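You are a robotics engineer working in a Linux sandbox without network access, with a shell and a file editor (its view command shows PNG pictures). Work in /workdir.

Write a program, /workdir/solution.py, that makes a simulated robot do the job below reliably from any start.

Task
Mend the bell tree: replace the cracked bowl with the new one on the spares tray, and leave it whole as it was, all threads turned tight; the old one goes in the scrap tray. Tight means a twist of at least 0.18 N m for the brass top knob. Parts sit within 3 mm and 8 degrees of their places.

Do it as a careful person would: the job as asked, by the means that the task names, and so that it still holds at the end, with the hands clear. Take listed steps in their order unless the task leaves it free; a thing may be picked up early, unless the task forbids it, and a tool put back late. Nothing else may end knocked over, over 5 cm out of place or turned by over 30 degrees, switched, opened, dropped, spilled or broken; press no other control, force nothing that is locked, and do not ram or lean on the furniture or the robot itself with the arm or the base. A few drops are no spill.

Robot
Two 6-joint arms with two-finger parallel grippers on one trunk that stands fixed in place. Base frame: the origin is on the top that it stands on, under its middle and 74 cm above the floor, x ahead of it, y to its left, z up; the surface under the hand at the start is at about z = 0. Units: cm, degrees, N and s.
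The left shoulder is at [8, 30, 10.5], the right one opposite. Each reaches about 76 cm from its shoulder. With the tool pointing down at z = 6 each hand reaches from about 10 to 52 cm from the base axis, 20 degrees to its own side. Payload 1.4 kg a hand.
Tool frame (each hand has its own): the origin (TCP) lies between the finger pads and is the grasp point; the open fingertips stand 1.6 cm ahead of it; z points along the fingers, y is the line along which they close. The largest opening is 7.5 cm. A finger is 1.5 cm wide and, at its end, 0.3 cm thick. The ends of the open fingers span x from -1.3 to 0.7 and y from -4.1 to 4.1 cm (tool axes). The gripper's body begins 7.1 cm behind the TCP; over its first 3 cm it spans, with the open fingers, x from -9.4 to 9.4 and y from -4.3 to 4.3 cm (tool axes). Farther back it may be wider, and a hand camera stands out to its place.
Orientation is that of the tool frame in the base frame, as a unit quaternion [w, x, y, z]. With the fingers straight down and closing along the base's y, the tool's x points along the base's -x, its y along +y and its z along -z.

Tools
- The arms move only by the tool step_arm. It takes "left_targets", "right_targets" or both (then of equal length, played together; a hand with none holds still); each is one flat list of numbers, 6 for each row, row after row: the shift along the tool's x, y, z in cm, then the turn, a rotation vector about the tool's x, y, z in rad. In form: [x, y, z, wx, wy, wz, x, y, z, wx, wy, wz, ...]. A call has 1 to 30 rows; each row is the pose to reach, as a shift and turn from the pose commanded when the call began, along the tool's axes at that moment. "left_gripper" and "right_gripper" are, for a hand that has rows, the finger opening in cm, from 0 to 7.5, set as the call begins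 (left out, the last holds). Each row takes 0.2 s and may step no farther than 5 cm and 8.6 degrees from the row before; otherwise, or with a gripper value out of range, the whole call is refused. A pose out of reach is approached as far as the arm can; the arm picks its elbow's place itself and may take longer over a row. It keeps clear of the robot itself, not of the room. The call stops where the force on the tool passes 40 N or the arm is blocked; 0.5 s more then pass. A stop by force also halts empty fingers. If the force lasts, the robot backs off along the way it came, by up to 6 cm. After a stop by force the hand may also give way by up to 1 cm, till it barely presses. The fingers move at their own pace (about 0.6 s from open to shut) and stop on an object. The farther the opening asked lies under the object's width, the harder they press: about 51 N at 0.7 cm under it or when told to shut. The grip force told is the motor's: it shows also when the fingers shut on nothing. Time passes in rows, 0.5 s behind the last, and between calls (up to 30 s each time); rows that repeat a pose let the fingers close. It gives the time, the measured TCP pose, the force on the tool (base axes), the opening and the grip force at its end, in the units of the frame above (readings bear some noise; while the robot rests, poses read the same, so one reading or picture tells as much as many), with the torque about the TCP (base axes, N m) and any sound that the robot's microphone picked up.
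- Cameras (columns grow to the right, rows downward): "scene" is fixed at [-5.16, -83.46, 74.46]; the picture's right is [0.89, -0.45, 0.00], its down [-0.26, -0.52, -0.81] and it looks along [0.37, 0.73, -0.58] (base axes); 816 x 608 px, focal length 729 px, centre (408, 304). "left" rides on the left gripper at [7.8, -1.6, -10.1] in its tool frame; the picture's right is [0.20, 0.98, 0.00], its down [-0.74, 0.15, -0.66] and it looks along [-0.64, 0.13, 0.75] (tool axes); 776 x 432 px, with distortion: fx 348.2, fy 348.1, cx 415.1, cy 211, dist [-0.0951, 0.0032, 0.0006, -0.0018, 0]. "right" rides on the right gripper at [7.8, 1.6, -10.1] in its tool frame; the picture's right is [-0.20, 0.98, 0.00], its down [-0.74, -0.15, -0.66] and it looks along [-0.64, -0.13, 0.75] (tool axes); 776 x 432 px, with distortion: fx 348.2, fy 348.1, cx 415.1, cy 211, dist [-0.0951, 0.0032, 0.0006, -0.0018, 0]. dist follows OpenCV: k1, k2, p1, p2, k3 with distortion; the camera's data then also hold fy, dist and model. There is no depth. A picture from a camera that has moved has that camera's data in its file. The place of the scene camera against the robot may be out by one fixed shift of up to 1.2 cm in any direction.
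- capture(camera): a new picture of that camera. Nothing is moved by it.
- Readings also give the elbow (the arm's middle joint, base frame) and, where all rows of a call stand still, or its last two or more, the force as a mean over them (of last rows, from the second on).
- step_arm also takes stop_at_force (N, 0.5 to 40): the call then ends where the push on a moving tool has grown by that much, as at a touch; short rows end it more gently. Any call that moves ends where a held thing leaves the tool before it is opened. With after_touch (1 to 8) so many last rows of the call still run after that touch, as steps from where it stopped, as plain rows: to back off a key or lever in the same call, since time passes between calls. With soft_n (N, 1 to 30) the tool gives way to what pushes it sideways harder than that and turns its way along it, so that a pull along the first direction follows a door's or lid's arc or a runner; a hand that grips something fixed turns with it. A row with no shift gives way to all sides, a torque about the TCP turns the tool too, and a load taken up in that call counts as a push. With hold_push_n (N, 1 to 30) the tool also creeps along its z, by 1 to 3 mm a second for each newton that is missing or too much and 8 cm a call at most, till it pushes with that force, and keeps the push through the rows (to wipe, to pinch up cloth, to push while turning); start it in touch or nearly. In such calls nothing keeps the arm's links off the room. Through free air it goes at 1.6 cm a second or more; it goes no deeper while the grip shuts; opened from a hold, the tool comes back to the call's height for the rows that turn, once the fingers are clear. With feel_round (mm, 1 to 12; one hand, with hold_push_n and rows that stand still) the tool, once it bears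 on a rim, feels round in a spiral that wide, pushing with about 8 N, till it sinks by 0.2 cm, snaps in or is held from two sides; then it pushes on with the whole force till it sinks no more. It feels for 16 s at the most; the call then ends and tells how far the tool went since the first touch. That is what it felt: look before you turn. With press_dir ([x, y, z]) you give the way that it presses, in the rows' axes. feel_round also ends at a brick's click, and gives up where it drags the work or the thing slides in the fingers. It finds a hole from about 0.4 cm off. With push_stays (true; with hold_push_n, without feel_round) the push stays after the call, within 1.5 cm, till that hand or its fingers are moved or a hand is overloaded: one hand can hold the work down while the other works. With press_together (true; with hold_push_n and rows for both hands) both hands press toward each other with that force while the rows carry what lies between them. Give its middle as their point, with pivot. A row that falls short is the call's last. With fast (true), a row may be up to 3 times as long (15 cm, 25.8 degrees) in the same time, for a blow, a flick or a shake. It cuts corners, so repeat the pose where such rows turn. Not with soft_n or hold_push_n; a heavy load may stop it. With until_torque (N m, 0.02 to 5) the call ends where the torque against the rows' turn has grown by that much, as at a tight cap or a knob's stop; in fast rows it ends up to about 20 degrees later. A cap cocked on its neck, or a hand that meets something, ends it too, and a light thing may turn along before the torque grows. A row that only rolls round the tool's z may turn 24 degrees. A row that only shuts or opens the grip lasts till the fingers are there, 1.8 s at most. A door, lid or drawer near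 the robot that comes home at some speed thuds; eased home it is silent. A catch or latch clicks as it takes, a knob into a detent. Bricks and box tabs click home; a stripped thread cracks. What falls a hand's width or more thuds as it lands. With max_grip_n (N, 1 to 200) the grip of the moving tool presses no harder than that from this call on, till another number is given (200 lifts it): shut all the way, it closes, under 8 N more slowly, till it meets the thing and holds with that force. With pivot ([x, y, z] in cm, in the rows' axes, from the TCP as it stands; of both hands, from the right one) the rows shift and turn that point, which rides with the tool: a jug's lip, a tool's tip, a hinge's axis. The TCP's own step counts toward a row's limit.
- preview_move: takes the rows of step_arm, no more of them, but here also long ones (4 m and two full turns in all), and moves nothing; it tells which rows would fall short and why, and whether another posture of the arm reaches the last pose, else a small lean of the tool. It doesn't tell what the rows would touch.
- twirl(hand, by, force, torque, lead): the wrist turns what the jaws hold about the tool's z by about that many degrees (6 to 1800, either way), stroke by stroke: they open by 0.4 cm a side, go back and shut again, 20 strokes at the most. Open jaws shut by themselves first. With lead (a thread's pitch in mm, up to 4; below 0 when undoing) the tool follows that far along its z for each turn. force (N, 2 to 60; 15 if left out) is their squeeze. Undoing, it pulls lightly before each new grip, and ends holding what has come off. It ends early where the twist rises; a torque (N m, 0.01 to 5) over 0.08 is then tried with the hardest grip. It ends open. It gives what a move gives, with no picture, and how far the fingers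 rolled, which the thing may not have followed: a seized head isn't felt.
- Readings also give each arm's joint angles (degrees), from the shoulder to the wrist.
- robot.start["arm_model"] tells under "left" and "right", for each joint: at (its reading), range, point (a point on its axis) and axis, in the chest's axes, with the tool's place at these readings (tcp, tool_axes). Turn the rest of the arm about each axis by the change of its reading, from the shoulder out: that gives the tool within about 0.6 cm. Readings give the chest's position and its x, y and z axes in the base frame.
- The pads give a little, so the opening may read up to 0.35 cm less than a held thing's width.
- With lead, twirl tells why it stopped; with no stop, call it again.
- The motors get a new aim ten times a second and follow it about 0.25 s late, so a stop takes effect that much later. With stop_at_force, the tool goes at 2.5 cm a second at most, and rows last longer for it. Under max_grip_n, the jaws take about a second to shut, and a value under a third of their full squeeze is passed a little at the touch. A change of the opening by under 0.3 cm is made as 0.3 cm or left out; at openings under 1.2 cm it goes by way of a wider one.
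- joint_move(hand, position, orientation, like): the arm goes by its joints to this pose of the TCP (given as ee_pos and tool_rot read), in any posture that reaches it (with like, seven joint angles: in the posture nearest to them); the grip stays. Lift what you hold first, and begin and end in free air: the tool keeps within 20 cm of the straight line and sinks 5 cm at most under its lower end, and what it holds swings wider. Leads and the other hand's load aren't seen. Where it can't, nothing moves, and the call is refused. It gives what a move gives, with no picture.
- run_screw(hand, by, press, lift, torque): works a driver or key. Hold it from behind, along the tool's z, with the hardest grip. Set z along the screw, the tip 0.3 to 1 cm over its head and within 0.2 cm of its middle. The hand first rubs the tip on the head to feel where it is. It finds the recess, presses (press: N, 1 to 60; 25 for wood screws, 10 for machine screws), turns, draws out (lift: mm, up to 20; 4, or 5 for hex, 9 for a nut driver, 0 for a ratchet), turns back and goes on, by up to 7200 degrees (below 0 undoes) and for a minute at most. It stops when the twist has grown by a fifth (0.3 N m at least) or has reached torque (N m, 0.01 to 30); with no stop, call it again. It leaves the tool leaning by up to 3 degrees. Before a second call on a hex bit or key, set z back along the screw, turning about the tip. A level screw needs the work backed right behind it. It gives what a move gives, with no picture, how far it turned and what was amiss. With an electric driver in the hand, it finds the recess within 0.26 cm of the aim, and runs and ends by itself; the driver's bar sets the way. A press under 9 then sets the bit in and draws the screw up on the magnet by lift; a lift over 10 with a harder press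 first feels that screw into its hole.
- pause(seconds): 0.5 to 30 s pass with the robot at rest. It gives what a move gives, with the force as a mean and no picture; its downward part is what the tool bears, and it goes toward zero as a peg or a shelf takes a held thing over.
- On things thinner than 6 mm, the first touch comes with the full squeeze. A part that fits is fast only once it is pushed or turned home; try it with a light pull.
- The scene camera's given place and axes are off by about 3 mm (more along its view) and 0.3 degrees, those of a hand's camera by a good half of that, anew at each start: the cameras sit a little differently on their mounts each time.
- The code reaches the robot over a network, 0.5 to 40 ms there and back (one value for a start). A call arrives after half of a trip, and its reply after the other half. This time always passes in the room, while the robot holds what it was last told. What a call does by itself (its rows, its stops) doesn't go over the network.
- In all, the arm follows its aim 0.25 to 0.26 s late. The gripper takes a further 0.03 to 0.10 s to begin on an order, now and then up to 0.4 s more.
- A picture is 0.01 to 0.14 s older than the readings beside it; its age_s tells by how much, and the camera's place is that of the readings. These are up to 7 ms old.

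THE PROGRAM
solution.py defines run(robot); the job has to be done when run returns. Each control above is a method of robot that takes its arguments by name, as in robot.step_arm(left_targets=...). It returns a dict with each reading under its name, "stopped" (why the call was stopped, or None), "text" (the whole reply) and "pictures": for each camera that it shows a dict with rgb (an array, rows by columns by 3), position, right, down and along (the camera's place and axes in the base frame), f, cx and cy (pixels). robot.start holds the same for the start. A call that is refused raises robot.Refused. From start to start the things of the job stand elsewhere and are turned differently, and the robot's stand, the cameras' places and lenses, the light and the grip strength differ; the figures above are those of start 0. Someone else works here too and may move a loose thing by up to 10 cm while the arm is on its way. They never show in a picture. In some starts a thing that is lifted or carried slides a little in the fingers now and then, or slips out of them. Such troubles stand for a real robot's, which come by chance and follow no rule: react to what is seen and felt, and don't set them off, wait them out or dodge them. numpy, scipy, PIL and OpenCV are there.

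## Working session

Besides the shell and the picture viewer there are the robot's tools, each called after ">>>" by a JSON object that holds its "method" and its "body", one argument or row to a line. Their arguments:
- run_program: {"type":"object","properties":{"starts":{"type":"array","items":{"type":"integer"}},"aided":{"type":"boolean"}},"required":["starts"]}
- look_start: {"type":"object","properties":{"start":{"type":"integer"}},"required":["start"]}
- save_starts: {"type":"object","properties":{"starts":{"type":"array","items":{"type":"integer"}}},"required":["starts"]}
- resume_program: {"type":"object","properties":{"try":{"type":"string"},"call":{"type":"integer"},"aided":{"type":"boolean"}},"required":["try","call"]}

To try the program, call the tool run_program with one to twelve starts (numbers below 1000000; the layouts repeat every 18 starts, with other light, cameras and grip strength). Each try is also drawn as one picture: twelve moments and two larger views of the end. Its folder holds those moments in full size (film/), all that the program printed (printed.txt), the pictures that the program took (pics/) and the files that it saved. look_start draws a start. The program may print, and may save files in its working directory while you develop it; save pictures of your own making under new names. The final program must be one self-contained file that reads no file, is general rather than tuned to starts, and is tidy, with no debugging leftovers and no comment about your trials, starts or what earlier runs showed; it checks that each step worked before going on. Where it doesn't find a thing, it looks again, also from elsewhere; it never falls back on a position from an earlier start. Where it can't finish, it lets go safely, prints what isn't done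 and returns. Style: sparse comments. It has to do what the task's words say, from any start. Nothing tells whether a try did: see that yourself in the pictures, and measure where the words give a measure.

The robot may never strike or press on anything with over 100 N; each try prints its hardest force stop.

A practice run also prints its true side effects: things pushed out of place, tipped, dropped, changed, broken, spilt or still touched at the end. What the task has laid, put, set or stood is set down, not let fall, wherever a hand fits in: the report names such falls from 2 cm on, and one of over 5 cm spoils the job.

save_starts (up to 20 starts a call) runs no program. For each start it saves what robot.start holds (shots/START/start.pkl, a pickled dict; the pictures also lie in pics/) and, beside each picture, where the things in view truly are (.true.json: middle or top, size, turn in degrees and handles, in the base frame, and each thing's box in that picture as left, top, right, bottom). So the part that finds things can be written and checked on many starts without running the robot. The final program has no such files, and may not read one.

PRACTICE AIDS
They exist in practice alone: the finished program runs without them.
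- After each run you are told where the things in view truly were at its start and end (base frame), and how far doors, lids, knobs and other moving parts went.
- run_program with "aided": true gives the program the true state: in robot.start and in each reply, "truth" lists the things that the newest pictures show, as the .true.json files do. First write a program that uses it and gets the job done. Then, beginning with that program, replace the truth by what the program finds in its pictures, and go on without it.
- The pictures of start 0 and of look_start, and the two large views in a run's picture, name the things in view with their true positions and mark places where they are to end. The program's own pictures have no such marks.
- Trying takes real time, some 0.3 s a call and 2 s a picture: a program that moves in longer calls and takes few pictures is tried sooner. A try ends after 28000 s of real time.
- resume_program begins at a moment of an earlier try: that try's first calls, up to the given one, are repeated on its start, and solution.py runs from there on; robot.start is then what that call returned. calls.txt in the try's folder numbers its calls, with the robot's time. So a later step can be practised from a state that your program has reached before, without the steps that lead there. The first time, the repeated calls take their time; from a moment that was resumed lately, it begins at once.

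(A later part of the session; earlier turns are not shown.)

```bash
cd /workdir/dev; cat src/5_job.py
```

```text
GRIP = 30
TIGHT = 0.2
WRIST_STIFFNESS = 0.2  # N m for each degree that the hand trails its command
STRIKE_OUT = [(20, 0), (27, 35), (27, 70), (20, -45), (32, -10), (34, -40), (36, -70), (20, 100), (42, 20)]


def grip_pose(foot, part, yaw):
    return foot + (part.bite + 1.66) * UP - 0.35 * heading(yaw), attitude(yaw, LEAN)


def sure(fit, score=0.5, hue=0.25):
    return fit.score > score and fit.hue > hue


class Lost(Exception):
    """A part is no longer between the fingers."""


class Mender:
    def __init__(self, robot):
        self.robot = robot
        self.left, self.right = Hand(robot, 'left'), Hand(robot, 'right')
        self.stack, self.loose = make_stack(), []
        self.spares = self.scrap = self.cracked = None
        self.shine = np.zeros(6)

    # Finding things

    def scene(self):
        view = View(self.robot.capture(camera='scene')['pictures']['scene'])
        DEV.shot(None, view)  #DEV
        return view

    def sweep(self, hand, first=()):
        """Pictures of the table, taken one by one as they are asked for."""
        side = np.sign(hand.shoulder[1])
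        for point in list(first) + [hand.shoulder + r * heading(side * yaw) for r, yaw in STRIKE_OUT]:
            view = hand.look_at(point)
            if view:
                yield view

    def tree_guesses(self):
        yield spot_tree(self.scene(), self.stack)
        for hand in (self.left, self.right):
            yaw = -55 * np.sign(hand.shoulder[1])
            hand.foot = None
            hand.travel(hand.shoulder + 17 * heading(yaw) + (OVER_TREE + 2) * UP, attitude(yaw, 40))
            yield spot_tree(hand.look(), self.stack)
        yield spot_tree(self.scene(), self.stack)

    def fit_tree(self, hand, height, reach):
        view = hand.look()
        if hand.part:
            view.hide_part(hand.part, *hand.loaded())
        wide = dict(depths=np.arange(-reach, reach + 0.1), rolls=(-0.06, 0, 0.06)) if reach > 1.5 else dict(sway=0.02)
        fit = locate(view, tree_shape(self.stack, height), hand.foot + height * UP, 'tree', reach, **wide)
        fit.view = view
        DEV.fit('tree', fit)  #DEV
        return fit if sure(fit, 0.55, 0.15) and angle(fit.axis, UP) < 12 else None

    def face_tree(self, hand, yaw, z, lean):
        poses = [(hand.foot + z * UP - back * heading(yaw), attitude(yaw, lean)) for back in (6, 4, 2, 0)]
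        hand.travel(*next((pose for pose in poses if hand.fits(*pose)), poses[-1]))

    def find_tree(self, hand):
        for guess in self.tree_guesses():
            if guess is not None:
                hand.foot = guess
                self.face_tree(hand, hand.bearing(guess), OVER_TREE + 1.5, 36)
                fit = self.fit_tree(hand, 15, 4)
                if fit:
                    self.left.foot = self.right.foot = fit.p * FLAT
                    return
        raise Trouble('the bell tree was not found')

    def calibrate(self, hand, poses):
        """Finds the joints' offsets from views of the tree, which must stand upright and in one place in all."""
        def misfit(x):
            out = [x[:6] / 0.03, (x[6:] - guess) / 1.5]
            for q, p, axis in sights:
                here, turned = hand.chain(q + x[:6])[:2]
                out += [(here + turned @ p - np.r_[x[6:], 15]) / 0.08, (turned @ axis)[:2] / 0.008]
            return np.concatenate(out)

        guess, sights = hand.foot[:2], []
        for turn, back, z, lean in poses:
            yaw = hand.bearing(hand.foot) + turn
            p, R = hand.foot + z * UP - back * heading(yaw), attitude(yaw, lean)
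            if not hand.fits(p, R):
                continue
            hand.travel(p, R)
            fit = self.fit_tree(hand, 15, 2 if sights else 4)
            if fit:
                sights.append((hand.q, hand.R.T @ (fit.p - hand.p), hand.R.T @ fit.axis))
                if z < ROD_TOP:
                    self.note_shine(fit.view, fit.p - 15 * fit.axis, fit.axis)
                x = least_squares(misfit, np.r_[hand.offsets, guess], loss='soft_l1').x
                hand.set_offsets(x[:6])
                hand.foot = np.r_[x[6:], 0]
                DEV.log('calib', np.degrees(x[:6]), x[6:], np.sqrt(np.mean(misfit(x)[8:] ** 2)))  #DEV
        if len(sights) < 2:
            raise Trouble('the %s hand got no clear view of the tree' % hand.side)

    def note_shine(self, view, foot, axis):
        """The cracked bowl is tarnished: darker and greener than the sound ones."""
        shine = np.full(6, np.nan)
        for i, bowl in enumerate(self.stack[1:12:2]):
            P = surface(bowl.shape[0][1:4], foot + bowl.seat * axis, axis)
            out = (P - P.mean(0)) * FLAT
            uv = view.project(P[out @ unit((view.C - foot) * FLAT) > 0.5 * np.linalg.norm(out, axis=1)])
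            u, v = np.rint(uv[view.sees(uv)]).astype(int).T
            if len(u) > 40:
                shine[i] = np.log(np.mean(view.rgb[v, u] @ [1.0, 0, -1]).clip(1))
        if np.isfinite(shine).sum() >= 3:
            self.shine += np.nan_to_num(shine - np.nanmedian(shine))
        DEV.log('shine', shine, self.shine)  #DEV

    def find_tray(self, hand, tray, near=None):
        guess = near or spot_tray([self.scene()], tray)
        for view in self.sweep(hand, [guess.p] if guess else []):
            fit = spot_tray([view], tray)
            if fit and fit.score < 0.55:
                fit = spot_tray([v for v in (view, hand.look_at(fit.p)) if v], tray)
            if fit:
                DEV.log(tray.name, fit)  #DEV
                return fit
        raise Trouble('the %s was not found' % tray.name)

    def free_spots(self, count):
        """Places on the bare table, well apart, where the left hand can lay parts out."""
        hand = self.left
        spots = np.array([hand.shoulder + r * heading(yaw) for r in (26.5, 34.5, 42.5) for yaw in range(-10, 91, 3)])
        spots = spots[np.linalg.norm(spots - hand.foot, axis=1) > 18]
        spots = spots[np.argsort(np.linalg.norm(spots - hand.foot, axis=1) + np.linalg.norm(spots - hand.shoulder, axis=1))]
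        disc = grid(np.arange(-7, 8), np.arange(-7, 8))
        cells = spots[:, None] + disc[np.linalg.norm(disc, axis=1) <= 7]
        bare = np.zeros(cells.shape[:2])
        for n, view in enumerate(self.sweep(hand)):
            bare = np.maximum(bare, view.tint_at('table', cells)[0])
            chosen = []
            for spot in spots[(bare > 0.5).mean(1) > 0.97]:
                if all(norm(spot - other) > 7.9 for other in chosen):
                    chosen.append(spot)
            if len(chosen) >= count and n >= 2:
                DEV.log('spots', *chosen)  #DEV
                return chosen[:count]
        raise Trouble('there is no room on the table for the parts')

    def floor(self, p):
        on_tray = np.abs(spin(-self.spares.yaw) @ (p - self.spares.p))[:2].max() < SPARES_TRAY.half
        return SPARES_TRAY.floor if on_tray else 0.0

    def leads(self, part):
        """Places where the part may lie, the likeliest first."""
        if part.place is not None:
            yield part.place
        near = self.spares.p if part.place is None else part.place
        known = [other.place for other in self.loose if other is not part and other.place is not None]
        size = part.width * max(part.width, part.height)
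        for view in self.sweep(self.left, [near]):
            view.hide(np.vstack([surface(piece, self.left.foot, UP, 8) for piece in tree_shape(self.stack, 0)[1:]])[::3], 8)
            found = [p * FLAT for p, area in blobs(view, part.tint, part.height / 2) if 0.25 < area / size < 1.8]
            for p in sorted(found, key=lambda p: norm(p - near)):
                if 10 < norm(p - self.left.shoulder) < 55 and all(norm((p - k) * FLAT) > 2.5 for k in known):
                    known.append(p)
                    yield p

    # Taking and laying

    def table_yaw(self, hand, p, part):
        """The way to turn the hand so that it fits in and its fingers meet nothing beside the part."""
        def cost(yaw):
            tips = p + grid([-0.7, 0.7], [-part.width / 2 - 0.8, part.width / 2 + 0.8]) @ spin(yaw).T
            rim = np.abs((tips - self.spares.p) @ spin(self.spares.yaw))[:, :2].max(1)
            room = [np.abs(rim - 5.8).min() - 1 if not self.floor(p) else 4.8 - rim.max()]
            for other in self.loose:
                if other is not part and other.place is not None:
                    room.append(np.linalg.norm((tips - other.place) * FLAT, axis=1).min() - other.width / 2 - 1.5)
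            return abs(yaw - bearing) / 90 - 3 * np.minimum(room, 0).sum()

        bearing = hand.bearing(p)
        for yaw in sorted(bearing + np.arange(-90, 91, 15), key=cost):
            at, R = grip_pose(p, part, yaw)
            if hand.fits(at - 1.5 * heading(yaw) + UP, R) and hand.fits(at, R):
                return yaw
        return None

    def fit_standing(self, hand, part, p, reach):
        fit = locate(hand.look(), part.shape, p, part.tint, reach, depths=np.arange(-int(reach), reach + 0.1), sway=0.02)
        DEV.fit(part.name, fit)  #DEV
        return fit if sure(fit, 0.55, 0.4) and abs(fit.p[2] - p[2]) < 1.3 else None

    def grasp(self, hand, part, foot):
        hand.fingers(0, wait=3, max_grip_n=GRIP)
        hand.carry(part, foot - hand.R[:, 1] * (hand.R[:, 1] @ (foot - hand.p)), UP)
        return hand.holds(part)

    def fit_held(self, hand, part):
        """Looks how the part sits between the fingers."""
        if not hand.holds(part):
            raise Lost
        view = hand.look()
        p, axis = hand.loaded()
        fit = locate(view, part.shape, p, part.tint, 0.7, axis, sway=0.06)
        if not sure(fit, 0.68):
            fits = [locate(view, part.shape, p, part.tint, 1.5, rot(tip * hand.R[:, 1]) @ axis, (-1, 0, 1))
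                    for tip in (-0.5, -0.25, 0, 0.25, 0.5)]
            fit = max([fit] + fits, key=lambda f: f.score - angle(f.axis, axis) / 300)
        DEV.fit('held', fit)  #DEV
        if sure(fit):
            hand.carry(part, fit.p, fit.axis)
        view.hide_part(part, *hand.loaded())
        return view

    def righted(self, hand, foot, R):
        """The pose near R that holds the load upright with its foot at the given place."""
        tilt = np.cross(R @ hand.load[1], UP)
        if norm(tilt) > 0.03:
            R = next((A for A in (rot(k * tilt) @ R for k in (1, 0.7, 0.4))
                      if hand.solve(foot + UP - A @ hand.load[0], A) is not None), R)
        return foot - R @ hand.load[0], R

    def set_down(self, hand, part, spot):
        p, R = self.righted(hand, spot, hand.aim[1])
        hand.follow([(p + UP, R), (p + 0.4 * UP, R), (p, R), (p - 0.3 * UP, R)], pace=1.5)
        for _ in range(3):
            if hand.p[2] - hand.aim[0][2] < 0.3:
                hand.shift(-0.3 * UP)
        if not hand.holds(part):
            raise Lost
        part.place = hand.loaded()[0]
        hand.move(hand.p, grip=part.width + 1.4, wait=3)
        hand.shift(3.5 * UP, pace=1.5)

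    def lay_out(self, part, spot):
        hand = self.left
        hand.travel(*grip_pose(spot + 4 * UP, part, hand.bearing(spot)))
        self.fit_held(hand, part)
        self.set_down(hand, part, spot)
        if not self.fit_standing(hand, part, part.place, 1.5):
            raise Lost

    def find(self, part):
        """Brings the open left hand over the part, and gives its place and the yaw to take it at."""
        hand = self.left
        for p in self.leads(part):
            for _ in range(3):
                p = p * FLAT + self.floor(p) * UP
                yaw = self.table_yaw(hand, p, part)
                if yaw is None:
                    break
                hand.travel(*grip_pose(p + 3.5 * UP - 1.5 * heading(yaw), part, yaw), grip=7.5)
                fit = self.fit_standing(hand, part, p, 3)
                if not fit:
                    break
                part.place = fit.p
                if norm((fit.p - p) * FLAT) < 1.2:
                    return fit.p, yaw
                p = fit.p
        raise Trouble('%s was not found within reach' % part.name)

    def pick_up(self, part):
        hand = self.left
        for _ in range(5):
            p, yaw = self.find(part)
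            hand.follow([grip_pose(p + 3 * UP, part, yaw), grip_pose(p + 0.6 * UP, part, yaw)], pace=1.5,
                        grip=part.width + (1.0 if self.floor(p) else 1.8))
            fit = self.fit_standing(hand, part, p, 0.9)
            if fit:
                hand.settle(*grip_pose(fit.p, part, yaw), tries=2)
                if self.grasp(hand, part, fit.p) and hand.shift(3.5 * UP, pace=1.5) and hand.holds(part):
                    return
                hand.fingers(part.width + 1.8, wait=2)
            hand.move(*grip_pose(p + 4 * UP, part, yaw))
        raise Trouble('%s could not be picked up' % part.name)

    # At the tree

    def work_yaw(self, hand):
        """The left hand works about square to the right one, so that their cameras complement each other."""
        yaw = hand.bearing(hand.foot)
        if hand is self.right:
            return yaw
        return float(np.clip(self.right.bearing(hand.foot) - 115, yaw, yaw + 15))

    def watch(self):
        hand = self.right
        yaw = hand.bearing(hand.foot)
        for back, lean in ((15, 45), (13, 40), (12, 32)):
            p, R = hand.foot + 18 * UP - back * heading(yaw), attitude(yaw, lean)
            if hand.fits(p, R):
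                return hand.travel(p, R, grip=7.5)
        raise Trouble('the right hand finds no place to watch from')

    def approach(self, hand, yaw):
        """Comes up to the tree, makes sure of where it stands, and gives the fit of its rod's tip."""
        for _ in range(3):
            self.face_tree(hand, yaw, OVER_TREE - 0.5, LEAN)
            fit = self.fit_tree(hand, ROD_TOP, 1.2) or self.fit_tree(hand, ROD_TOP, 4)
            if fit:
                if norm(fit.p * FLAT - hand.foot) > 0.8:
                    hand.foot = fit.p * FLAT
                return fit
            self.find_tree(hand)
        raise Trouble('the tree does not look as it should')

    def reach_for(self, hand, part, yaw):
        """Brings the open fingers round a part on the rod, and gives the place of its foot."""
        for _ in range(3):
            foot = self.approach(hand, yaw).p * FLAT
            over = grip_pose(foot + (ROD_TOP + 2) * UP, part, yaw)
            hand.follow([over, grip_pose(foot + (part.seat + 0.3) * UP, part, yaw)], pace=2.5, grip=part.width + 2.6)
            fit = self.fit_tree(hand, part.seat, 1.2)
            if fit:
                hand.settle(*grip_pose(fit.p, part, yaw), tries=2)
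                return fit.p
            hand.move(*over)
        raise Trouble('%s is not to be seen on the tree' % part.name)

    def comes_alone(self, hand, foot):
        """With the top part lifted a little from foot: whether the next one has stayed, rather than cling to it."""
        below, part = self.stack[-2:]
< truncated lines 324-336 >
...nd.holds(part):
                if not self.comes_alone(hand, foot):
                    DEV.log('NOTE clings')  #DEV
                    hand.shift(-1.6 * UP, pace=0.9)
                    hand.fingers(part.width + 1.2, wait=2)
                    continue
                hand.move(*grip_pose(foot * FLAT + (ROD_TOP + 1.2) * UP, part, yaw), pace=0.9)
                if hand.holds(part):
                    return
                hand.fingers(part.width + 2.6)
                if not self.seated(part):
                    raise Lost
            hand.fingers(part.width + 2.6, wait=2)
            foot = None
        raise Trouble('%s does not come off' % part.name)

    def side_view(self, height):
        """The tree as the watching right hand sees it."""
        hand = self.right
        for _ in range(3):
            fit = self.fit_tree(hand, height, 1.2) or self.fit_tree(hand, height, 4)
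            if fit:
                return fit
            self.find_tree(self.left)
            self.watch()
        raise Trouble('the right hand has lost sight of the tree')

    def seated(self, part):
        tree = self.side_view(part.seat)
        fit = locate(tree.view, part.shape, tree.p, part.tint, 0.3, tree.axis, sway=0.05)
        DEV.fit('seated', fit)  #DEV
        return sure(fit, 0.45) and abs((fit.p - tree.p) @ unit(np.cross(tree.view.R[0], tree.p - tree.view.C))) < 0.35

    def sight_rod(self, view, tip):
        """Corrects the rod's tip sideways in the picture."""
        top = self.stack[-1]
        rod = raised(rod_shape(max(top.seat + top.height, ROD_TOP - 4)), -ROD_TOP)
        fit = refine(view, rod, tip.p, tip.axis, 0.1, 0.002, (2, 1.4, 1, 0.7))
        aside = unit(np.cross(tip.p - view.C, UP))
        if fit.score > 0.4:
            tip.p = tip.p + aside * (aside @ (fit.p - tip.p))

    def sight_hole(self, part, tips):
        """Updates the left hand's load from both cameras, each trusted across its line of sight."""
        left = self.left
        near, far = self.fit_held(left, part), self.right.look()
        foot, axis = left.loaded()
        over = tips[1].p - tips[0].p
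        hide_fingers(far, left.p + over, left.R, left.gap, [np.sign((far.C - left.p) @ left.R[:, 1])])
        fit = locate(far, part.shape, foot + over, part.tint, 0.6, axis, sway=0.06)
        far.hide_part(part, fit.p, fit.axis)
        self.sight_rod(near, tips[0])
        self.sight_rod(far, tips[1])
        DEV.fit('far', fit)  #DEV
        sights = [(near, foot, axis, tips[0], 7)] + [(far, fit.p, fit.axis, tips[1], 50)] * int(fit.score > 0.45)
        weight, offsets, tilts = np.zeros((3, 3)), np.zeros(3), np.zeros(3)
        for view, p, a, tip, doubt in sights:
            along = unit(tip.p - view.C)
            W = np.linalg.inv(np.eye(3) + doubt ** 2 * np.outer(along, along) + 9 * np.outer(UP, UP))
            weight += W
            offsets += W @ (p + part.hole * a - tip.p)
            tilts += W @ (a - tip.axis)
        offset, axis = np.linalg.solve(weight, offsets), unit(UP + np.linalg.solve(weight, tilts) * FLAT)
        DEV.log('hole', offset, np.degrees(axis[:2]), 'each', *[p + part.hole * a - t.p for _, p, a, t, _ in sights], 'tips', tips[0].p, tips[1].p, 'TRUE', [t for t in DEV.true(part.kind, 'stand') if t[2][2] > 19 or t[1] > 10])  #DEV
        left.carry(part, tips[0].p + offset - part.hole * axis, axis)

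    def line_up(self, part, tips):
        """Brings the part's bore just over the rod, and gives the rod's tip."""
        hand = self.left
        height = part.hole + 0.65
        for n in range(6):
            self.sight_hole(part, tips)
            offset = hand.bore() - tips[0].p
            if n and offset[2] < 0.95 and norm(offset * FLAT) < 0.25 and angle(hand.loaded()[1], UP) < 4:
                break
            if norm(offset * FLAT) < 0.5:
                height = 0.65
            R = self.righted(hand, tips[0].p, hand.aim[1])[1]
            hand.settle(tips[0].p + height * UP - R @ hand.aim[1].T @ (hand.bore() - hand.p), R, tries=1, pace=0.6)
        return tips[0].p

    def creep(self, target):
        """Brings the bore down to the target in short steps, steering out the drift that the joints' friction causes."""
        hand = self.left
        for _ in range(10):
            miss = target - hand.bore()
            if miss[2] > -0.08 and norm(miss * FLAT) < 0.05:
                break
            hand.shift(0.8 * miss * FLAT + max(miss[2], -0.17) * UP)
        DEV.log('crept', _, miss, [t for t in DEV.true(hand.part.kind, 'stand') if t[2][2] > 19 or t[1] > 10])  #DEV

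    def lower(self, by, pace):
        """Lowers the load along the rod, stirring it if it catches; tells whether it got there."""
        hand = self.left
        goal, R = hand.aim[0] - by * UP, hand.aim[1]
        bottom = hand.p[2] - by
        hand.move(goal, pace=pace)
        for radius in (0.25, 0.5):
            if hand.p[2] - bottom > 0.35:
                DEV.log('stir', radius, hand.p[2] - bottom)  #DEV
                hand.follow([(goal + radius * heading(a), R) for a in range(0, 450, 45)] + [(goal, R)])
        return hand.p[2] - bottom < 0.35

    def thread(self, part, seat):
        """Slides the held part down the rod till its foot is at the height seat, and gives the place of that foot."""
        def over_seat():
            return (hand.loaded()[0] - tip)[2] + ROD_TOP - seat

        hand = self.left
        for n in range(10):
            if n % 5 == 0:
                tips = [self.approach(hand, self.work_yaw(hand)), self.side_view(ROD_TOP)]
            hand.move(*self.righted(hand, tips[0].p + 0.8 * UP, hand.aim[1]), pace=2)
            tip = self.line_up(part, tips)
            self.creep(tip + 0.2 * UP + 0.11 * (n > 0) * heading(137 * n))
            going = self.lower(min(over_seat() + 0.15, 0.85), 0.25)
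            while going and over_seat() > 0.3:
                going = self.lower(min(over_seat() + 0.1, 2.5), 0.7)
            DEV.log('over seat', over_seat())  #DEV
            if not hand.holds(part):
                raise Lost
            if over_seat() < 0.35:
                return hand.loaded()[0]
        raise Trouble('%s does not go on the rod' % part.name)

    def put_on(self, part):
        hand = self.left
        for _ in range(5):
            self.pick_up(part)
            try:
                self.thread(part, part.seat)
                hand.move(hand.p - hand.trim, grip=part.width + 1.8, wait=3)
            except Lost:
                part.place = hand.p * FLAT
                hand.fingers(part.width + 1.8, wait=2)
            hand.move(hand.aim[0] * FLAT + max(hand.aim[0][2], hand.headroom(hand.p) - 1) * UP)
            self.stack.append(part)
            if self.seated(part):
                return self.loose.remove(part)
            self.stack.pop()
        raise Trouble('%s does not stay on the tree' % part.name)

    # The knob

    def knob_range(self, knob):
        hand = self.left
        yaw, foot = hand.bearing(hand.foot), hand.foot + (knob.seat + 0.6) * UP
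        return [yaw + side * next((a for a in range(60, 10, -5) if hand.fits(*grip_pose(foot, knob, yaw + side * a))), 10)
                for side in (-1, 1)]

    def swing(self, knob, foot, start, end, step=7.5):
        return [grip_pose(foot, knob, yaw) for yaw in np.linspace(start, end, int(abs(end - start) / step) + 2)]

    def regrip(self, knob, foot, yaw):
        hand = self.left
        return hand.follow([hand.aim] + self.swing(knob, foot, course(hand.aim[1][:, 2]), yaw, 20), swing=24, grip=4.2)

    def comes_away(self, z):
        """With the hand pulling on the knob: whether it has left the height z."""
        hand = self.left
        if hand.p[2] - z < 0.25:
            return False
        hand.shift(0.5 * UP, pace=0.3)
        DEV.log('rise', hand.p[2] - z)  #DEV
        return hand.p[2] - z > 0.65

    def unscrew(self, knob):
        """Ends with the knob in the left hand, clear of the rod."""
        hand = self.left
        turns, foot = 0, None
        for _ in range(70):
            if foot is None:
                yaw = hand.bearing(hand.foot)
                foot = self.reach_for(hand, knob, yaw)
                low, high = self.knob_range(knob)
                hand.trim = np.zeros(3)
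                self.regrip(knob, foot, low)
            at, z = foot + min(0.1 * turns, 0.6) * UP, hand.p[2]
            pull = [grip_pose(at + 0.7 * UP, knob, high)] * 2 * int(turns > 4.2)
            done = hand.follow([hand.aim] + self.swing(knob, at, low, high, 13) + pull, swing=24, grip=0,
                               max_grip_n=GRIP if 0 < turns < 8 else 200)
            DEV.log('undo', turns, hand.p[2] - z, DEV.true('knob', 'stand'))  #DEV
            if not (done and abs(hand.gap - 2.5) < 0.3):
                hand.fingers(5, wait=2)
                foot = None
            elif pull and self.comes_away(z):
                hand.carry(knob, at + (hand.p[2] - z) * UP, UP)
                hand.follow(self.swing(knob, at + 1.2 * UP, high, (low + high) / 2))
                return
            else:
                turns += (high - low) / 360
                self.regrip(knob, foot + min(0.1 * turns, 0.6) * UP, low)
        raise Trouble('the knob does not come off')

    def tighten(self, knob, foot, start, end):
        """Turns in small steps, first idle and then with the hardest grip; tells whether the knob is tight."""
        def twist(yaw):
            hand.move(*grip_pose(foot, knob, yaw))
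            DEV.log('tighten', yaw, hand.torque[2], np.degrees(rotvec(hand.R @ hand.aim[1].T)[2]), DEV.true('knob', 'stand'))  #DEV
            return (hand.torque[2] + WRIST_STIFFNESS * np.degrees(rotvec(hand.R @ hand.aim[1].T)[2])) / 2

        hand, yaws = self.left, np.arange(start - 3, end, -3)
        friction = np.mean([twist(yaw) for yaw in yaws[:5]][1:])
        hand.fingers(0, wait=2, max_grip_n=200)
        excess = 0
        for yaw in yaws[5:]:
            excess += max(twist(yaw) - friction - TIGHT, 0)
            if excess > 0.7:
                return True
        return False

    def screw_down(self, knob, foot):
        """Starts with the knob held on the rod's end; False if it does not take the thread."""
        hand = self.left
        low, high = self.knob_range(knob)
        hand.move(hand.p - hand.trim, grip=4.2, wait=3)
        hand.trim = np.zeros(3)
        turns = 0
        while turns < 10:
            at = foot - min(0.1 * turns, 0.55) * UP
            self.regrip(knob, at, high)
            hand.fingers(0, wait=1, max_grip_n=GRIP)
            free = hand.follow(self.swing(knob, at - 0.15 * (turns < 1.5) * UP, high, low)[1:], until_torque=0.14)
            turns += max(high - course(hand.R[:, 2]), 30) / 360
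            DEV.log('do', turns, free, hand.p[2], DEV.true('knob', 'stand'))  #DEV
            if not free:
                self.regrip(knob, at, high - 10)
                if self.tighten(knob, at, high - 10, max(low, high - 80)):
                    return True
        return False

    def put_knob_on(self, knob):
        hand = self.left
        for _ in range(4):
            if not hand.holds(knob):
                self.pick_up(knob)
            try:
                foot = self.thread(knob, knob.seat + 0.6)
            except Lost:
                knob.place = hand.p * FLAT
                continue
            tight = self.screw_down(knob, foot)
            hand.move(hand.p, hand.R)
            hand.fingers(5, wait=4)
            hand.move(*grip_pose(hand.foot + (ROD_TOP + 2.5) * UP, knob, hand.bearing(hand.foot)))
            self.stack.append(knob)
            if tight and self.seated(knob):
                return
            self.unscrew(knob)
            self.stack.pop()
        raise Trouble('the knob does not screw down')

    # The job

    def survey(self):
        self.left.anchor()
        self.right.anchor()
        self.find_tree(self.left)
        self.calibrate(self.left, [(0, 2, 25.5, 34), (40, 2, 25, 40), (-45, 2, 25, 42), (-45, 11, 14, 35), (-15, 10, 16, 25)])
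        self.spares = self.find_tray(self.left, SPARES_TRAY)
        self.spots = self.free_spots(6)
        self.calibrate(self.right, [(0, 14, 19, 42), (-35, 12, 15, 30), (0, 4, 25, 35)])
        self.scrap = self.find_tray(self.right, SCRAP_TRAY)
        self.watch()
        self.cracked = self.stack[1 + 2 * int(self.shine.argmin())]

    def strip(self, part):
        try:
            try:
                if part.kind == 'knob':
                    self.unscrew(part)
                else:
                    self.take_off(self.left, part)
            finally:
                self.loose.append(self.stack.pop())
            self.lay_out(part, self.spots.pop())
        except Lost:
            part.place = self.left.p * FLAT
            self.find(part)

    def scrap_cracked(self):
        hand, part = self.right, self.cracked
        self.take_off(hand, part)
        self.stack.pop()
        self.loose.append(make_stack()[len(self.stack)])
        self.loose[-1].name = 'the new bowl'
        for _ in range(4):
            spot = self.scrap.p + SCRAP_TRAY.floor * UP
            yaw = self.table_yaw(hand, spot, part)
            if yaw is None:
                break
            hand.travel(*grip_pose(spot + 4 * UP - 1.5 * heading(yaw), part, yaw))
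            fit = fit_tray([self.fit_held(hand, part)], SCRAP_TRAY, self.scrap.p, 1)
            DEV.log('scrap', fit)  #DEV
            if fit.score > 0.25 and norm(fit.p - self.scrap.p) < 1.5:
                self.set_down(hand, part, spot)
                return self.watch()
            self.scrap = self.find_tray(hand, SCRAP_TRAY, self.scrap)
        raise Trouble('the scrap tray is out of reach')

    def steps(self):
        if not self.cracked:  #DEV
            yield 'looking the job over', self.survey  #DEV
        #FINAL yield 'looking the job over', self.survey
        while self.cracked in self.stack[:-1]:
            yield 'taking off ' + self.stack[-1].name, self.strip, self.stack[-1]
        if self.cracked in self.stack:
            yield 'scrapping the cracked bowl', self.scrap_cracked
        for part in self.loose[::-1]:
            yield 'putting on ' + part.name, self.put_knob_on if part.kind == 'knob' else self.put_on, part

    def withdraw(self):
        for hand in (self.left, self.right):
            hand.travel(hand.shoulder + [27, 0, 18], attitude(0, 20), grip=7.5)


def run(robot):
    robot = DEV.wrap(robot)  #DEV
    job = DEV.resume(robot) or Mender(robot)  #DEV
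    #FINAL job = Mender(robot)
    for name, step, *args in job.steps():
        DEV.step(name, job)  #DEV
        try:
            step(*args)
        except (Trouble, Lost, robot.Refused) as trouble:
            DEV.log(traceback.format_exc())  #DEV
            print('Not done: %s, and all that follows (%s).' % (name, trouble))
            break
    else:
        print('The bell tree is mended.')
    DEV.step('end')  #DEV
    job.withdraw()
```

```bash
cd /workdir/dev; sed -n 318,345p src/5_job.py; ls /workdir; ls /workdir/runs 2>/dev/null | tail -20; cat sec.sh summ.py
```

```text
            hand.move(*over)
        raise Trouble('%s is not to be seen on the tree' % part.name)

    def comes_alone(self, hand, foot):
        """With the top part lifted a little from foot: whether the next one has stayed, rather than cling to it."""
        below, part = self.stack[-2:]
        view = hand.look()
        view.hide_part(part, *hand.loaded())
        stayed, came = (locate(view, below.shape, p + (below.seat - part.seat) * UP, below.tint, 0.3, sway=0.04)
                        for p in (foot, hand.loaded()[0]))
        DEV.fit('stayed', stayed); DEV.fit('came', came)  #DEV
        return stayed.score * stayed.hue > 0.7 * came.score * came.hue

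    def take_off(self, hand, part):
        yaw, foot = self.work_yaw(hand), None
        for _ in range(14):
            if foot is None:
                foot = self.reach_for(hand, part, yaw)
            if self.grasp(hand, part, foot) and hand.shift(1.6 * UP, pace=0.9) and hand.holds(part):
                if not self.comes_alone(hand, foot):
                    DEV.log('NOTE clings')  #DEV
                    hand.shift(-1.6 * UP, pace=0.9)
                    hand.fingers(part.width + 1.2, wait=2)
                    continue
                hand.move(*grip_pose(foot * FLAT + (ROD_TOP + 1.2) * UP, part, yaw), pace=0.9)
                if hand.holds(part):
                    return
                hand.fingers(part.width + 2.6)
dev
pics
runs
shots
solution.py
start0
009_start0
010_start0
010_start1
010_start14
010_start16
010_start5
010_start6
011_start1
012_start20
012_start21
012_start22
012_start25
012_start26
012_start27
012_start28
012_start29
012_start30
012_start31
012_start33
012_start35
#!/bin/bash
# sec.sh run 'step name' [width] [extra grep -v pattern]
awk -v s="== $2" 'index($0,"] == "){on=index($0,s)} on' /workdir/runs/$1/log.txt | grep -v -e 'every row is in reach' -e "${4:-XXXX}" | cut -c1-${3:-170}
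import re,sys,glob
for d in sorted(glob.glob('/workdir/runs/%s*'%sys.argv[1]),key=lambda d:int(d.split('start')[1])):
    out=[];cur=None
    for l in open(d+'/log.txt'):
        m=re.match(r'\[(\d+) (\d+) (\d+)s\] +(.*)',l)
        if not m: continue
        t=m.group(4)
        if t.startswith('=='):
            name=t[3:].split(' [')[0].replace('taking off ','-').replace('putting on ','+').replace('the ','').replace(' ','')[:9]
            cur=[name+'@'+m.group(2)];out.append(cur)
        elif cur is None: continue
        elif t.startswith('hole'): 
            if cur[-1][0]=='h' and set(cur[-1])=={'h'}: cur[-1]+='h'
            else: cur.append('h')
        elif t.startswith('stir'): cur.append('s(%s)'%','.join(t.split()[1:3]))
        elif t.startswith('over seat'): cur.append('o'+t.split()[2])
        elif t.startswith('NOTE'): cur.append('<'+t[5:45]+'>')
        elif 'heard' in t or 'stopped' in t or 'out of reach' in t and 'preview' not in t: cur.append('!%s:%s!'%(m.group(1),t.split(' gap ')[-1][9:70]))
    print(d.split('/')[-1],' | '.join(' '.join(c) for c in out))
```

```bash
cd /workdir/runs; for s in 26 33 21 22; do echo "#### $s"; grep -v 'every row is in reach' 012_start$s/log.txt | tail -32 | cut -c1-260; done
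```

```text
#### 26
[9 7 8s]   shot 2 left looking the job over
[9 7 9s]   fit tree [18.67  8.45 13.75] [ 3.8 -4.4] score 0.73 hue 0.86 sup 78.92
[9 7 9s] calib [ 0.14 -2.46  1.26 -4.13  0.66 -0.56] [19.89  7.07] 0.42
[11 9 10s]     mv l [18.    7.71 25.  ] err [ 0.03 -0.01 -0.02] [-0.4 -0.2 -0.2] F [ 1.  -2.5  2.7] Tz -0.11 gap 7.5 0.1
[12 9 11s]   shot 3 left looking the job over
[12 9 11s]   fit tree [20.15  6.87 15.5 ] [0.2 2.2] score 0.74 hue 0.89 sup 99.1
[12 9 11s] calib [ 0.16 -0.87  0.42 -4.34 -0.57 -3.  ] [19.94  6.48] 1.37
[14 13 15s]     mv l [22.66 17.14 14.  ] err [-0.04  0.12  0.09] [ 0.1 -0.2  0.1] F [ 1.2 -1.8  3.2] Tz 0.05 gap 7.5 0.0
[15 13 16s]   shot 4 left looking the job over
[15 13 17s]   fit tree [19.1   6.37 14.4 ] [-0.7 -0.5] score 0.71 hue 0.63 sup 236.21
[15 13 17s] shine [4.36 4.31 4.27 3.31 4.16 4.18] [ 0.14  0.09  0.05 -0.91 -0.06 -0.05]
[15 13 17s] calib [ 0.05  0.55 -0.87 -4.02 -1.94 -2.73] [19.48  5.86] 1.77
[17 17 19s]     mv l [17.03 15.55 16.  ] err [0.08 0.04 0.18] [ 0.2 -0.4  0.5] F [ 0.  -3.9  5.6] Tz 0.1 gap 7.5 0.1
[18 17 20s]   shot 5 left looking the job over
[18 17 20s]   fit tree [19.48  5.8  14.94] [0.5 0.2] score 0.73 hue 0.66 sup 253.74
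[18 17 20s] shine [4.48 4.53 4.48 3.43 4.27 4.26] [ 0.24  0.24  0.15 -1.86 -0.17 -0.17]
[18 17 20s] calib [ 0.07  0.55 -0.92 -4.04 -1.84 -2.67] [19.51  5.83] 1.53
[19 17 21s]   shot 6 scene looking the job over
[19 17 21s] Traceback (most recent call last):
  File "solution.py", line 1320, in run
    step(*args)
    ~~~~^^^^^^^
  File "solution.py", line 1256, in survey
    self.spares = self.find_tray(self.left, SPARES_TRAY)
                  ~~~~~~~~~~~~~~^^^^^^^^^^^^^^^^^^^^^^^^
  File "solution.py", line 789, in find_tray
    raise Trouble('the %s was not found' % tray.name)
<run_path>.Trouble: the spares tray was not found

[19 17 21s] == end [('bell tr', 12.4, [17.6, 6.0, 10.1], -51.0, 0), ('bowl', 4.8, [27.0, 27.9, 1.5], 69.0, 0), ('bowl', 4.4, [17.6, 6.0, 14.6], -51.0, 0), ('wooden ', 1.5, [17.6, 6.0, 16.6], -51.0, 0), ('bowl', 4.0, [17.6, 6.0, 17.0], -51.0, 0), ('red col', 2.
[20 20 24s]     mv l [33.   29.99 18.  ] err [-0.03 -0.02 -0.1 ] [ 0.1  0.1 -0.2] F [-3.4 -1.1 -1.8] Tz 0.04 gap 7.5 0.0
[21 22 25s]     mv r [ 33.   -30.01  18.  ] err [ 0.02  0.1  -0.05] [0.3 0.4 0.1] F [ 4.3 -0.2  4.1] Tz -0.02 gap 7.5 0.1
#### 33
[12 8 10s]   shot 3 left looking the job over
[12 8 10s]   fit tree [25.69  7.01 14.61] [ 3.7 -0.1] score 0.8 hue 0.86 sup 88.96
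[12 8 10s] calib [ 0.22 -1.87  1.13 -5.58  3.48  4.06] [26.89  7.71] 1.48
[14 11 12s]     mv l [26.96  9.71 25.  ] err [-0.13 -0.15 -0.07] [0.  0.1 0.2] F [-2.  -2.7 -5.4] Tz 0.12 gap 7.5 0.1
[15 11 14s]   shot 4 left looking the job over
[15 11 14s]   fit tree [27.07  7.58 14.98] [-2.2 -1.4] score 0.77 hue 0.88 sup 91.42
[15 11 14s] calib [ 0.07 -1.66  0.81 -4.98  3.13  5.49] [26.65  7.61] 1.73
[17 14 17s]     mv l [27.1  18.61 14.  ] err [-0.11  0.14  0.16] [ 0.3 -0.1  0. ] F [1.6 1.7 4. ] Tz 0.0 gap 7.5 0.1
[18 14 17s]   shot 5 left looking the job over
[18 14 18s]   fit tree [26.48  7.27 14.94] [-0.4  0.3] score 0.78 hue 0.64 sup 292.93
[18 14 18s] shine [4.25 4.17 4.12 3.16 4.04 4.09] [ 0.15  0.07  0.02 -0.94 -0.06 -0.02]
[18 14 18s] calib [-0.   -1.01  0.27 -5.03  3.17  5.86] [26.84  7.37] 1.67
[20 17 20s]     mv l [22.21 16.23 16.  ] err [ 0.14 -0.13  0.12] [0.1 0.2 0.1] F [1.7 0.1 4.2] Tz 0.0 gap 7.5 0.1
[21 17 21s]   shot 6 left looking the job over
[21 17 21s]   fit tree [26.86  7.2  14.89] [0.2 0.1] score 0.78 hue 0.69 sup 288.98
[21 17 21s] shine [4.23 4.27 4.2  3.2  4.02 3.98] [ 0.27  0.23  0.11 -1.85 -0.15 -0.15]
[21 17 21s] calib [-0.04 -0.95  0.22 -5.14  3.22  6.  ] [26.93  7.28] 1.56
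[22 17 22s]   shot 7 scene looking the job over
[22 17 22s] Traceback (most recent call last):
  File "solution.py", line 1320, in run
    step(*args)
    ~~~~^^^^^^^
  File "solution.py", line 1256, in survey
    self.spares = self.find_tray(self.left, SPARES_TRAY)
                  ~~~~~~~~~~~~~~^^^^^^^^^^^^^^^^^^^^^^^^
  File "solution.py", line 789, in find_tray
    raise Trouble('the %s was not found' % tray.name)
<run_path>.Trouble: the spares tray was not found

[22 17 22s] == end [('bell tr', 12.4, [24.8, 6.9, 10.1], -75.0, 0), ('bowl', 4.8, [34.4, 29.3, 1.5], 168.0, 0), ('bowl', 4.4, [24.8, 6.9, 14.6], -75.0, 0), ('wooden ', 1.5, [24.8, 6.9, 16.6], -75.0, 0), ('bowl', 4.0, [24.8, 6.9, 17.0], -75.0, 0), ('red col', 2
[23 21 24s]     mv l [33.01 30.01 18.  ] err [0.01 0.07 0.04] [ 0.2  0.3 -0.4] F [ 5.8 -0.2  3.7] Tz -0.11 gap 7.5 0.1
[24 22 25s]     mv r [ 33.01 -29.99  18.  ] err [-0.08  0.11 -0.11] [0.3 0.1 0.2] F [5.8 2.  5.7] Tz -0.12 gap 7.5 0.1
#### 21
[33 31 35s]     mv l [14.04 52.07 15.  ] err [ 0.16  0.25 -0.09] [ 0.2 -0.2 -0.2] F [2.4 5.5 2.2] Tz 0.01 gap 7.49 0.0
[34 31 36s]   shot 11 left looking the job over
[34 31 36s] spots [29.82 41.61  0.  ] [40.24 25.79  0.  ] [25.06 48.4   0.  ] [40.16 34.79  0.  ] [18.44 53.39  0.  ] [10.6  56.09  0.  ] [37.76 43.47  0.  ] [47.85 22.61  0.  ] [33.19 51.23  0.  ] [48.47 31.47  0.  ] [47.24 40.27  0.  ] [18.92 61.98  0.  ] [4
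[36 35 39s]     mv r [ 12.31 -11.17  19.  ] err [-0.16 -0.05  0.05] [-0.4  0.5  0.4] F [1.7 1.3 3.7] Tz 0.11 gap 7.49 0.1
[37 35 39s]   shot 12 right looking the job over
[37 35 40s]   fit tree [19.7   3.98 13.29] [1.9 3.1] score 0.73 hue 0.75 sup 175.77
[37 35 40s] shine [4.47 4.44 4.33 3.46 4.28 4.32] [ 0.33  0.29  0.09 -2.66 -0.12 -0.12]
[37 35 40s] calib [ 0.69 -2.89  0.56 -0.76  0.13 -0.82] [19.3   4.22] 0.32
[39 37 42s]     mv r [ 9.32 -2.45 15.  ] err [ 0.19  0.08 -0.02] [-0.1 -0.  -0. ] F [-1.1  5.6  3.6] Tz -0.03 gap 7.49 0.1
[40 37 42s]   shot 13 right looking the job over
[40 37 43s]   fit tree [19.92  3.95 15.99] [ 0.9 -0.3] score 0.73 hue 0.68 sup 253.92
[40 37 43s] shine [4.48 4.48 4.4  3.57 4.31 4.33] [ 0.44  0.4   0.12 -3.46 -0.18 -0.16]
[40 37 43s] calib [ 0.73  1.15 -0.58 -3.36  0.61 -0.83] [20.05  5.75] 0.63
[42 40 44s]     mv r [18.59  2.03 25.  ] err [ 0.02 -0.1  -0.25] [-0.5  0.4 -0.4] F [-3.6 -5.2 -6.2] Tz -0.11 gap 7.49 0.1
[43 40 45s]   shot 14 right looking the job over
[43 40 45s]   fit tree [20.26  5.53 14.73] [0.6 1. ] score 0.77 hue 0.86 sup 115.62
[43 40 46s] calib [ 0.67  0.11  0.31 -3.73  0.67 -0.39] [20.14  5.39] 1.19
[44 40 46s]   shot 15 scene looking the job over
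[44 40 47s] Traceback (most recent call last):
  File "solution.py", line 1320, in run
    step(*args)
    ~~~~^^^^^^^
  File "solution.py", line 1259, in survey
    self.scrap = self.find_tray(self.right, SCRAP_TRAY)
                 ~~~~~~~~~~~~~~^^^^^^^^^^^^^^^^^^^^^^^^
  File "solution.py", line 789, in find_tray
    raise Trouble('the %s was not found' % tray.name)
<run_path>.Trouble: the scrap tray was not found

[44 40 47s] == end [('bell tr', 12.4, [18.4, 5.0, 10.1], -87.0, 0), ('bowl', 4.8, [27.4, 31.0, 1.5], -139.0, 0), ('bowl', 4.4, [18.4, 5.0, 14.6], -87.0, 0), ('bowl', 4.0, [18.4, 5.0, 17.0], -87.0, 0), ('red col', 2.1, [18.4, 5.0, 18.4], -87.0, 0), ('brass t', 
[45 43 49s]     mv l [33.   29.99 18.  ] err [-0.04  0.18 -0.27] [-0.2  0.4  0.6] F [-0.8  1.6 -1.4] Tz 0.0 gap 7.49 0.0
[46 46 51s]     mv r [ 33.   -30.01  18.  ] err [ 0.14 -0.11 -0.06] [-0.1 -0.3 -0.3] F [1.8 1.5 1.8] Tz -0.05 gap 7.49 0.2
#### 22
[18 15 21s]   fit tree [24.98  9.23 14.8 ] [-0.3  0.3] score 0.77 hue 0.65 sup 281.27
[18 15 21s] shine [4.32 4.26 4.17 3.26 4.09 4.1 ] [ 0.19  0.13  0.03 -0.87 -0.04 -0.03]
[18 15 21s] calib [ 0.12 -0.15 -0.07 -2.26  0.59 -2.73] [25.03  9.15] 1.45
[20 19 24s]     mv l [20.42 18.03 16.  ] err [ 0.06 -0.04  0.07] [ 0.2 -0.   0.1] F [ 1.6 -0.4  3.9] Tz -0.02 gap 7.5 0.0
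[21 19 25s]   shot 6 left looking the job over
[21 19 26s]   fit tree [25.2   8.97 14.99] [0.3 0.6] score 0.76 hue 0.69 sup 273.21
[21 19 26s] shine [4.31 4.32 4.29 3.31 4.07 4.02] [ 0.31  0.27  0.14 -1.74 -0.14 -0.19]
[21 19 26s] calib [ 0.16 -0.06 -0.15 -2.24  0.69 -2.81] [25.08  9.14] 1.42
[22 19 27s]   shot 7 scene looking the job over
[24 23 30s]     mv l [25.23 43.46 15.  ] err [ 0.13 -0.12 -0.03] [-0.1 -0.2 -0.1] F [3.5 1.9 1.9] Tz -0.11 gap 7.5 0.1
[25 23 31s]   shot 8 left looking the job over
[27 25 32s]     mv l [27.18 32.1  15.  ] err [ 0.14  0.04 -0.08] [-0.1 -0.3 -0.5] F [5.5 1.4 3. ] Tz -0.08 gap 7.5 0.0
[28 25 32s]   shot 9 left looking the job over
[28 25 33s] spares tray namespace(p=array([30.47, 32.18,  0.  ]), yaw=85.0, score=1.280434703590303)
[30 26 34s]     mv l [25.23 43.46 15.  ] err [-0.12 -0.17  0.03] [0.1 0.3 0.1] F [-5.6 -4.4 -4.9] Tz -0.06 gap 7.5 0.1
[31 26 34s]   shot 10 left looking the job over
[33 28 36s]     mv l [14.02 52.06 15.  ] err [-0.01 -0.11 -0.02] [ 0.  -0.1  0. ] F [ 0.3  0.  -0.5] Tz 0.06 gap 7.5 0.0
[34 28 36s]   shot 11 left looking the job over
[34 28 36s] Traceback (most recent call last):
  File "solution.py", line 1320, in run
    step(*args)
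    ~~~~^^^^^^^
  File "solution.py", line 1257, in survey
    self.spots = self.free_spots(6)
                 ~~~~~~~~~~~~~~~^^^
  File "solution.py", line 809, in free_spots
    raise Trouble('there is no room on the table for the parts')
<run_path>.Trouble: there is no room on the table for the parts

[34 28 36s] == end [('bell tr', 12.4, [24.1, 9.0, 10.1], -114.0, 0), ('bowl', 4.8, [30.8, 34.0, 1.5], -33.0, 0), ('bowl', 4.4, [24.1, 9.0, 14.6], -114.0, 0), ('bowl', 4.0, [24.1, 9.0, 17.0], -114.0, 0), ('red col', 2.1, [24.1, 9.0, 18.4], -114.0, 0), ('brass t
[35 31 38s]     mv l [32.98 29.98 18.  ] err [-0.03  0.09 -0.06] [-0.   0.2 -0.2] F [3.4 1.9 3. ] Tz -0.08 gap 7.5 0.0
[36 32 39s]     mv r [ 32.98 -30.02  18.  ] err [ 0.09  0.17 -0.13] [0.1 0.3 0.2] F [ 6.3 -1.1  5.8] Tz 0.07 gap 7.5 0.1
```

```bash
cd /workdir/dev; python3 summ.py 012 | cut -c1-1200
```

```text
012_start20 lookingjo@0 | -knob@42 | -collar@182 | -bowl6@203 | -spacer6@224 | -bowl5@247 | -spacer5@269 | scrapping@290 | +newbowl@313 hh o0.08 | +spacer5@344 hh s(0.25,0.69) s(0.25,2.14) s(0.5,2.13) o6.05 hh o0.09 | +bowl5@388 hh o-0.01 | +spacer6@415 hh o0.12 | +bowl6@441 hh o0.04 | +collar@467 hh o0.0 | +knob@494 hh o0.06 !517: stopped in row 8 (left hand): the torque grew by the amount ! !545: stopped in row 2 (left hand): the torque grew by the amount ! | end@754
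012_start21 lookingjo@0 | end@40
012_start22 lookingjo@0 | end@28
012_start25 lookingjo@0 | -knob@42 | -collar@183 <clings> <clings> <clings> | -bowl6@217 | -spacer6@239 | -bowl5@260 | -spacer5@282 | scrapping@302 | +newbowl@326 hh o0.01 | +spacer5@360 hh s(0.25,2.07) s(0.5,2.04) o6.03 hh o0.1 | +bowl5@402 hh o0.0 | +spacer6@428 hh s(0.25,0.35) o0.11 | +bowl6@456 hh o-0.0 | +collar@484 hh o0.06 | +knob@509 hh s(0.25,0.76) o0.04 !530: stopped in row 9 (left hand): the torque grew by the amount ! | end@763
012_start26 lookingjo@0 | end@17
012_start27 lookingjo@0 | -knob@45 | -collar@191 | -bowl6@211 | -spacer6@232 | -bowl5@253 | -spacer5@273 | scrapping@293 | end@295
012_start28 lookingjo@0 | -knob@43 | end@181
012_start29 lookingjo@0 | -knob@50 | -collar@195 <clings> <clings> | -bowl6@227 | -spacer6@248 | -bowl5@270 | -spacer5@292 | scrapping@314 | +newbowl@337 hh o0.09 | +spacer5@364 hh o0.13 | +bowl5@393 hhh o0.06 | +spacer6@422 hh o0.13 | +bowl6@449 hh o0.07 | +collar@478 hh o0.18 | +knob@505 hh o0.07 !528: stopped in row 7 (left hand): the torque grew by the amount ! | end@758
012_start30 lookingjo@0 | -knob@43 | end@180
012_start31 lookingjo@0 | -knob@40 | -collar@189 <clings> <clings> <clings> | -bowl6@225 | -spacer6@247 | -bowl5@267 | -spacer5@289 | scrapping@310 | +newbowl@335 hh o0.05 | +spacer5@362 hh s(0.25,0.67) o0.05 | +bowl5@391 hhh o-0.01 | +spacer6@421 hh o0.06 | +bowl6@448 hhh o0.01 | +collar@482 hh o0.04 | +knob@509 hh o0.05 !516:stopped in row 3 (left hand): the held thing left the tool; t! !562: stopped in row 15 (left hand): the torque grew by the amount! !590:stopped in row 3 (left hand): the torque grew by the amount a! | end@792
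012_start33 lookingjo@0 | end@17
012_start35 lookingjo@0 | -knob@44 | -collar@174 | -bowl6@194 | -spacer6@216 | -bowl5@236 | -spacer5@258 | scrapping@278 | +newbowl@301 hh o0.02 | +spacer5@330 hh s(0.25,0.58) o-0.01 | +bowl5@357 hh o0.01 | +spacer6@387 hh s(0.25,0.65) o0.08 | +bowl6@418 hh o-0.0 | +collar@443 hh o0.02 | +knob@466 hh s(0.25,0.71) s(0.5,0.7) o0.7 hh o0.03 !520: stopped in row 11 (left hand): the torque grew by the amount! | end@720
```

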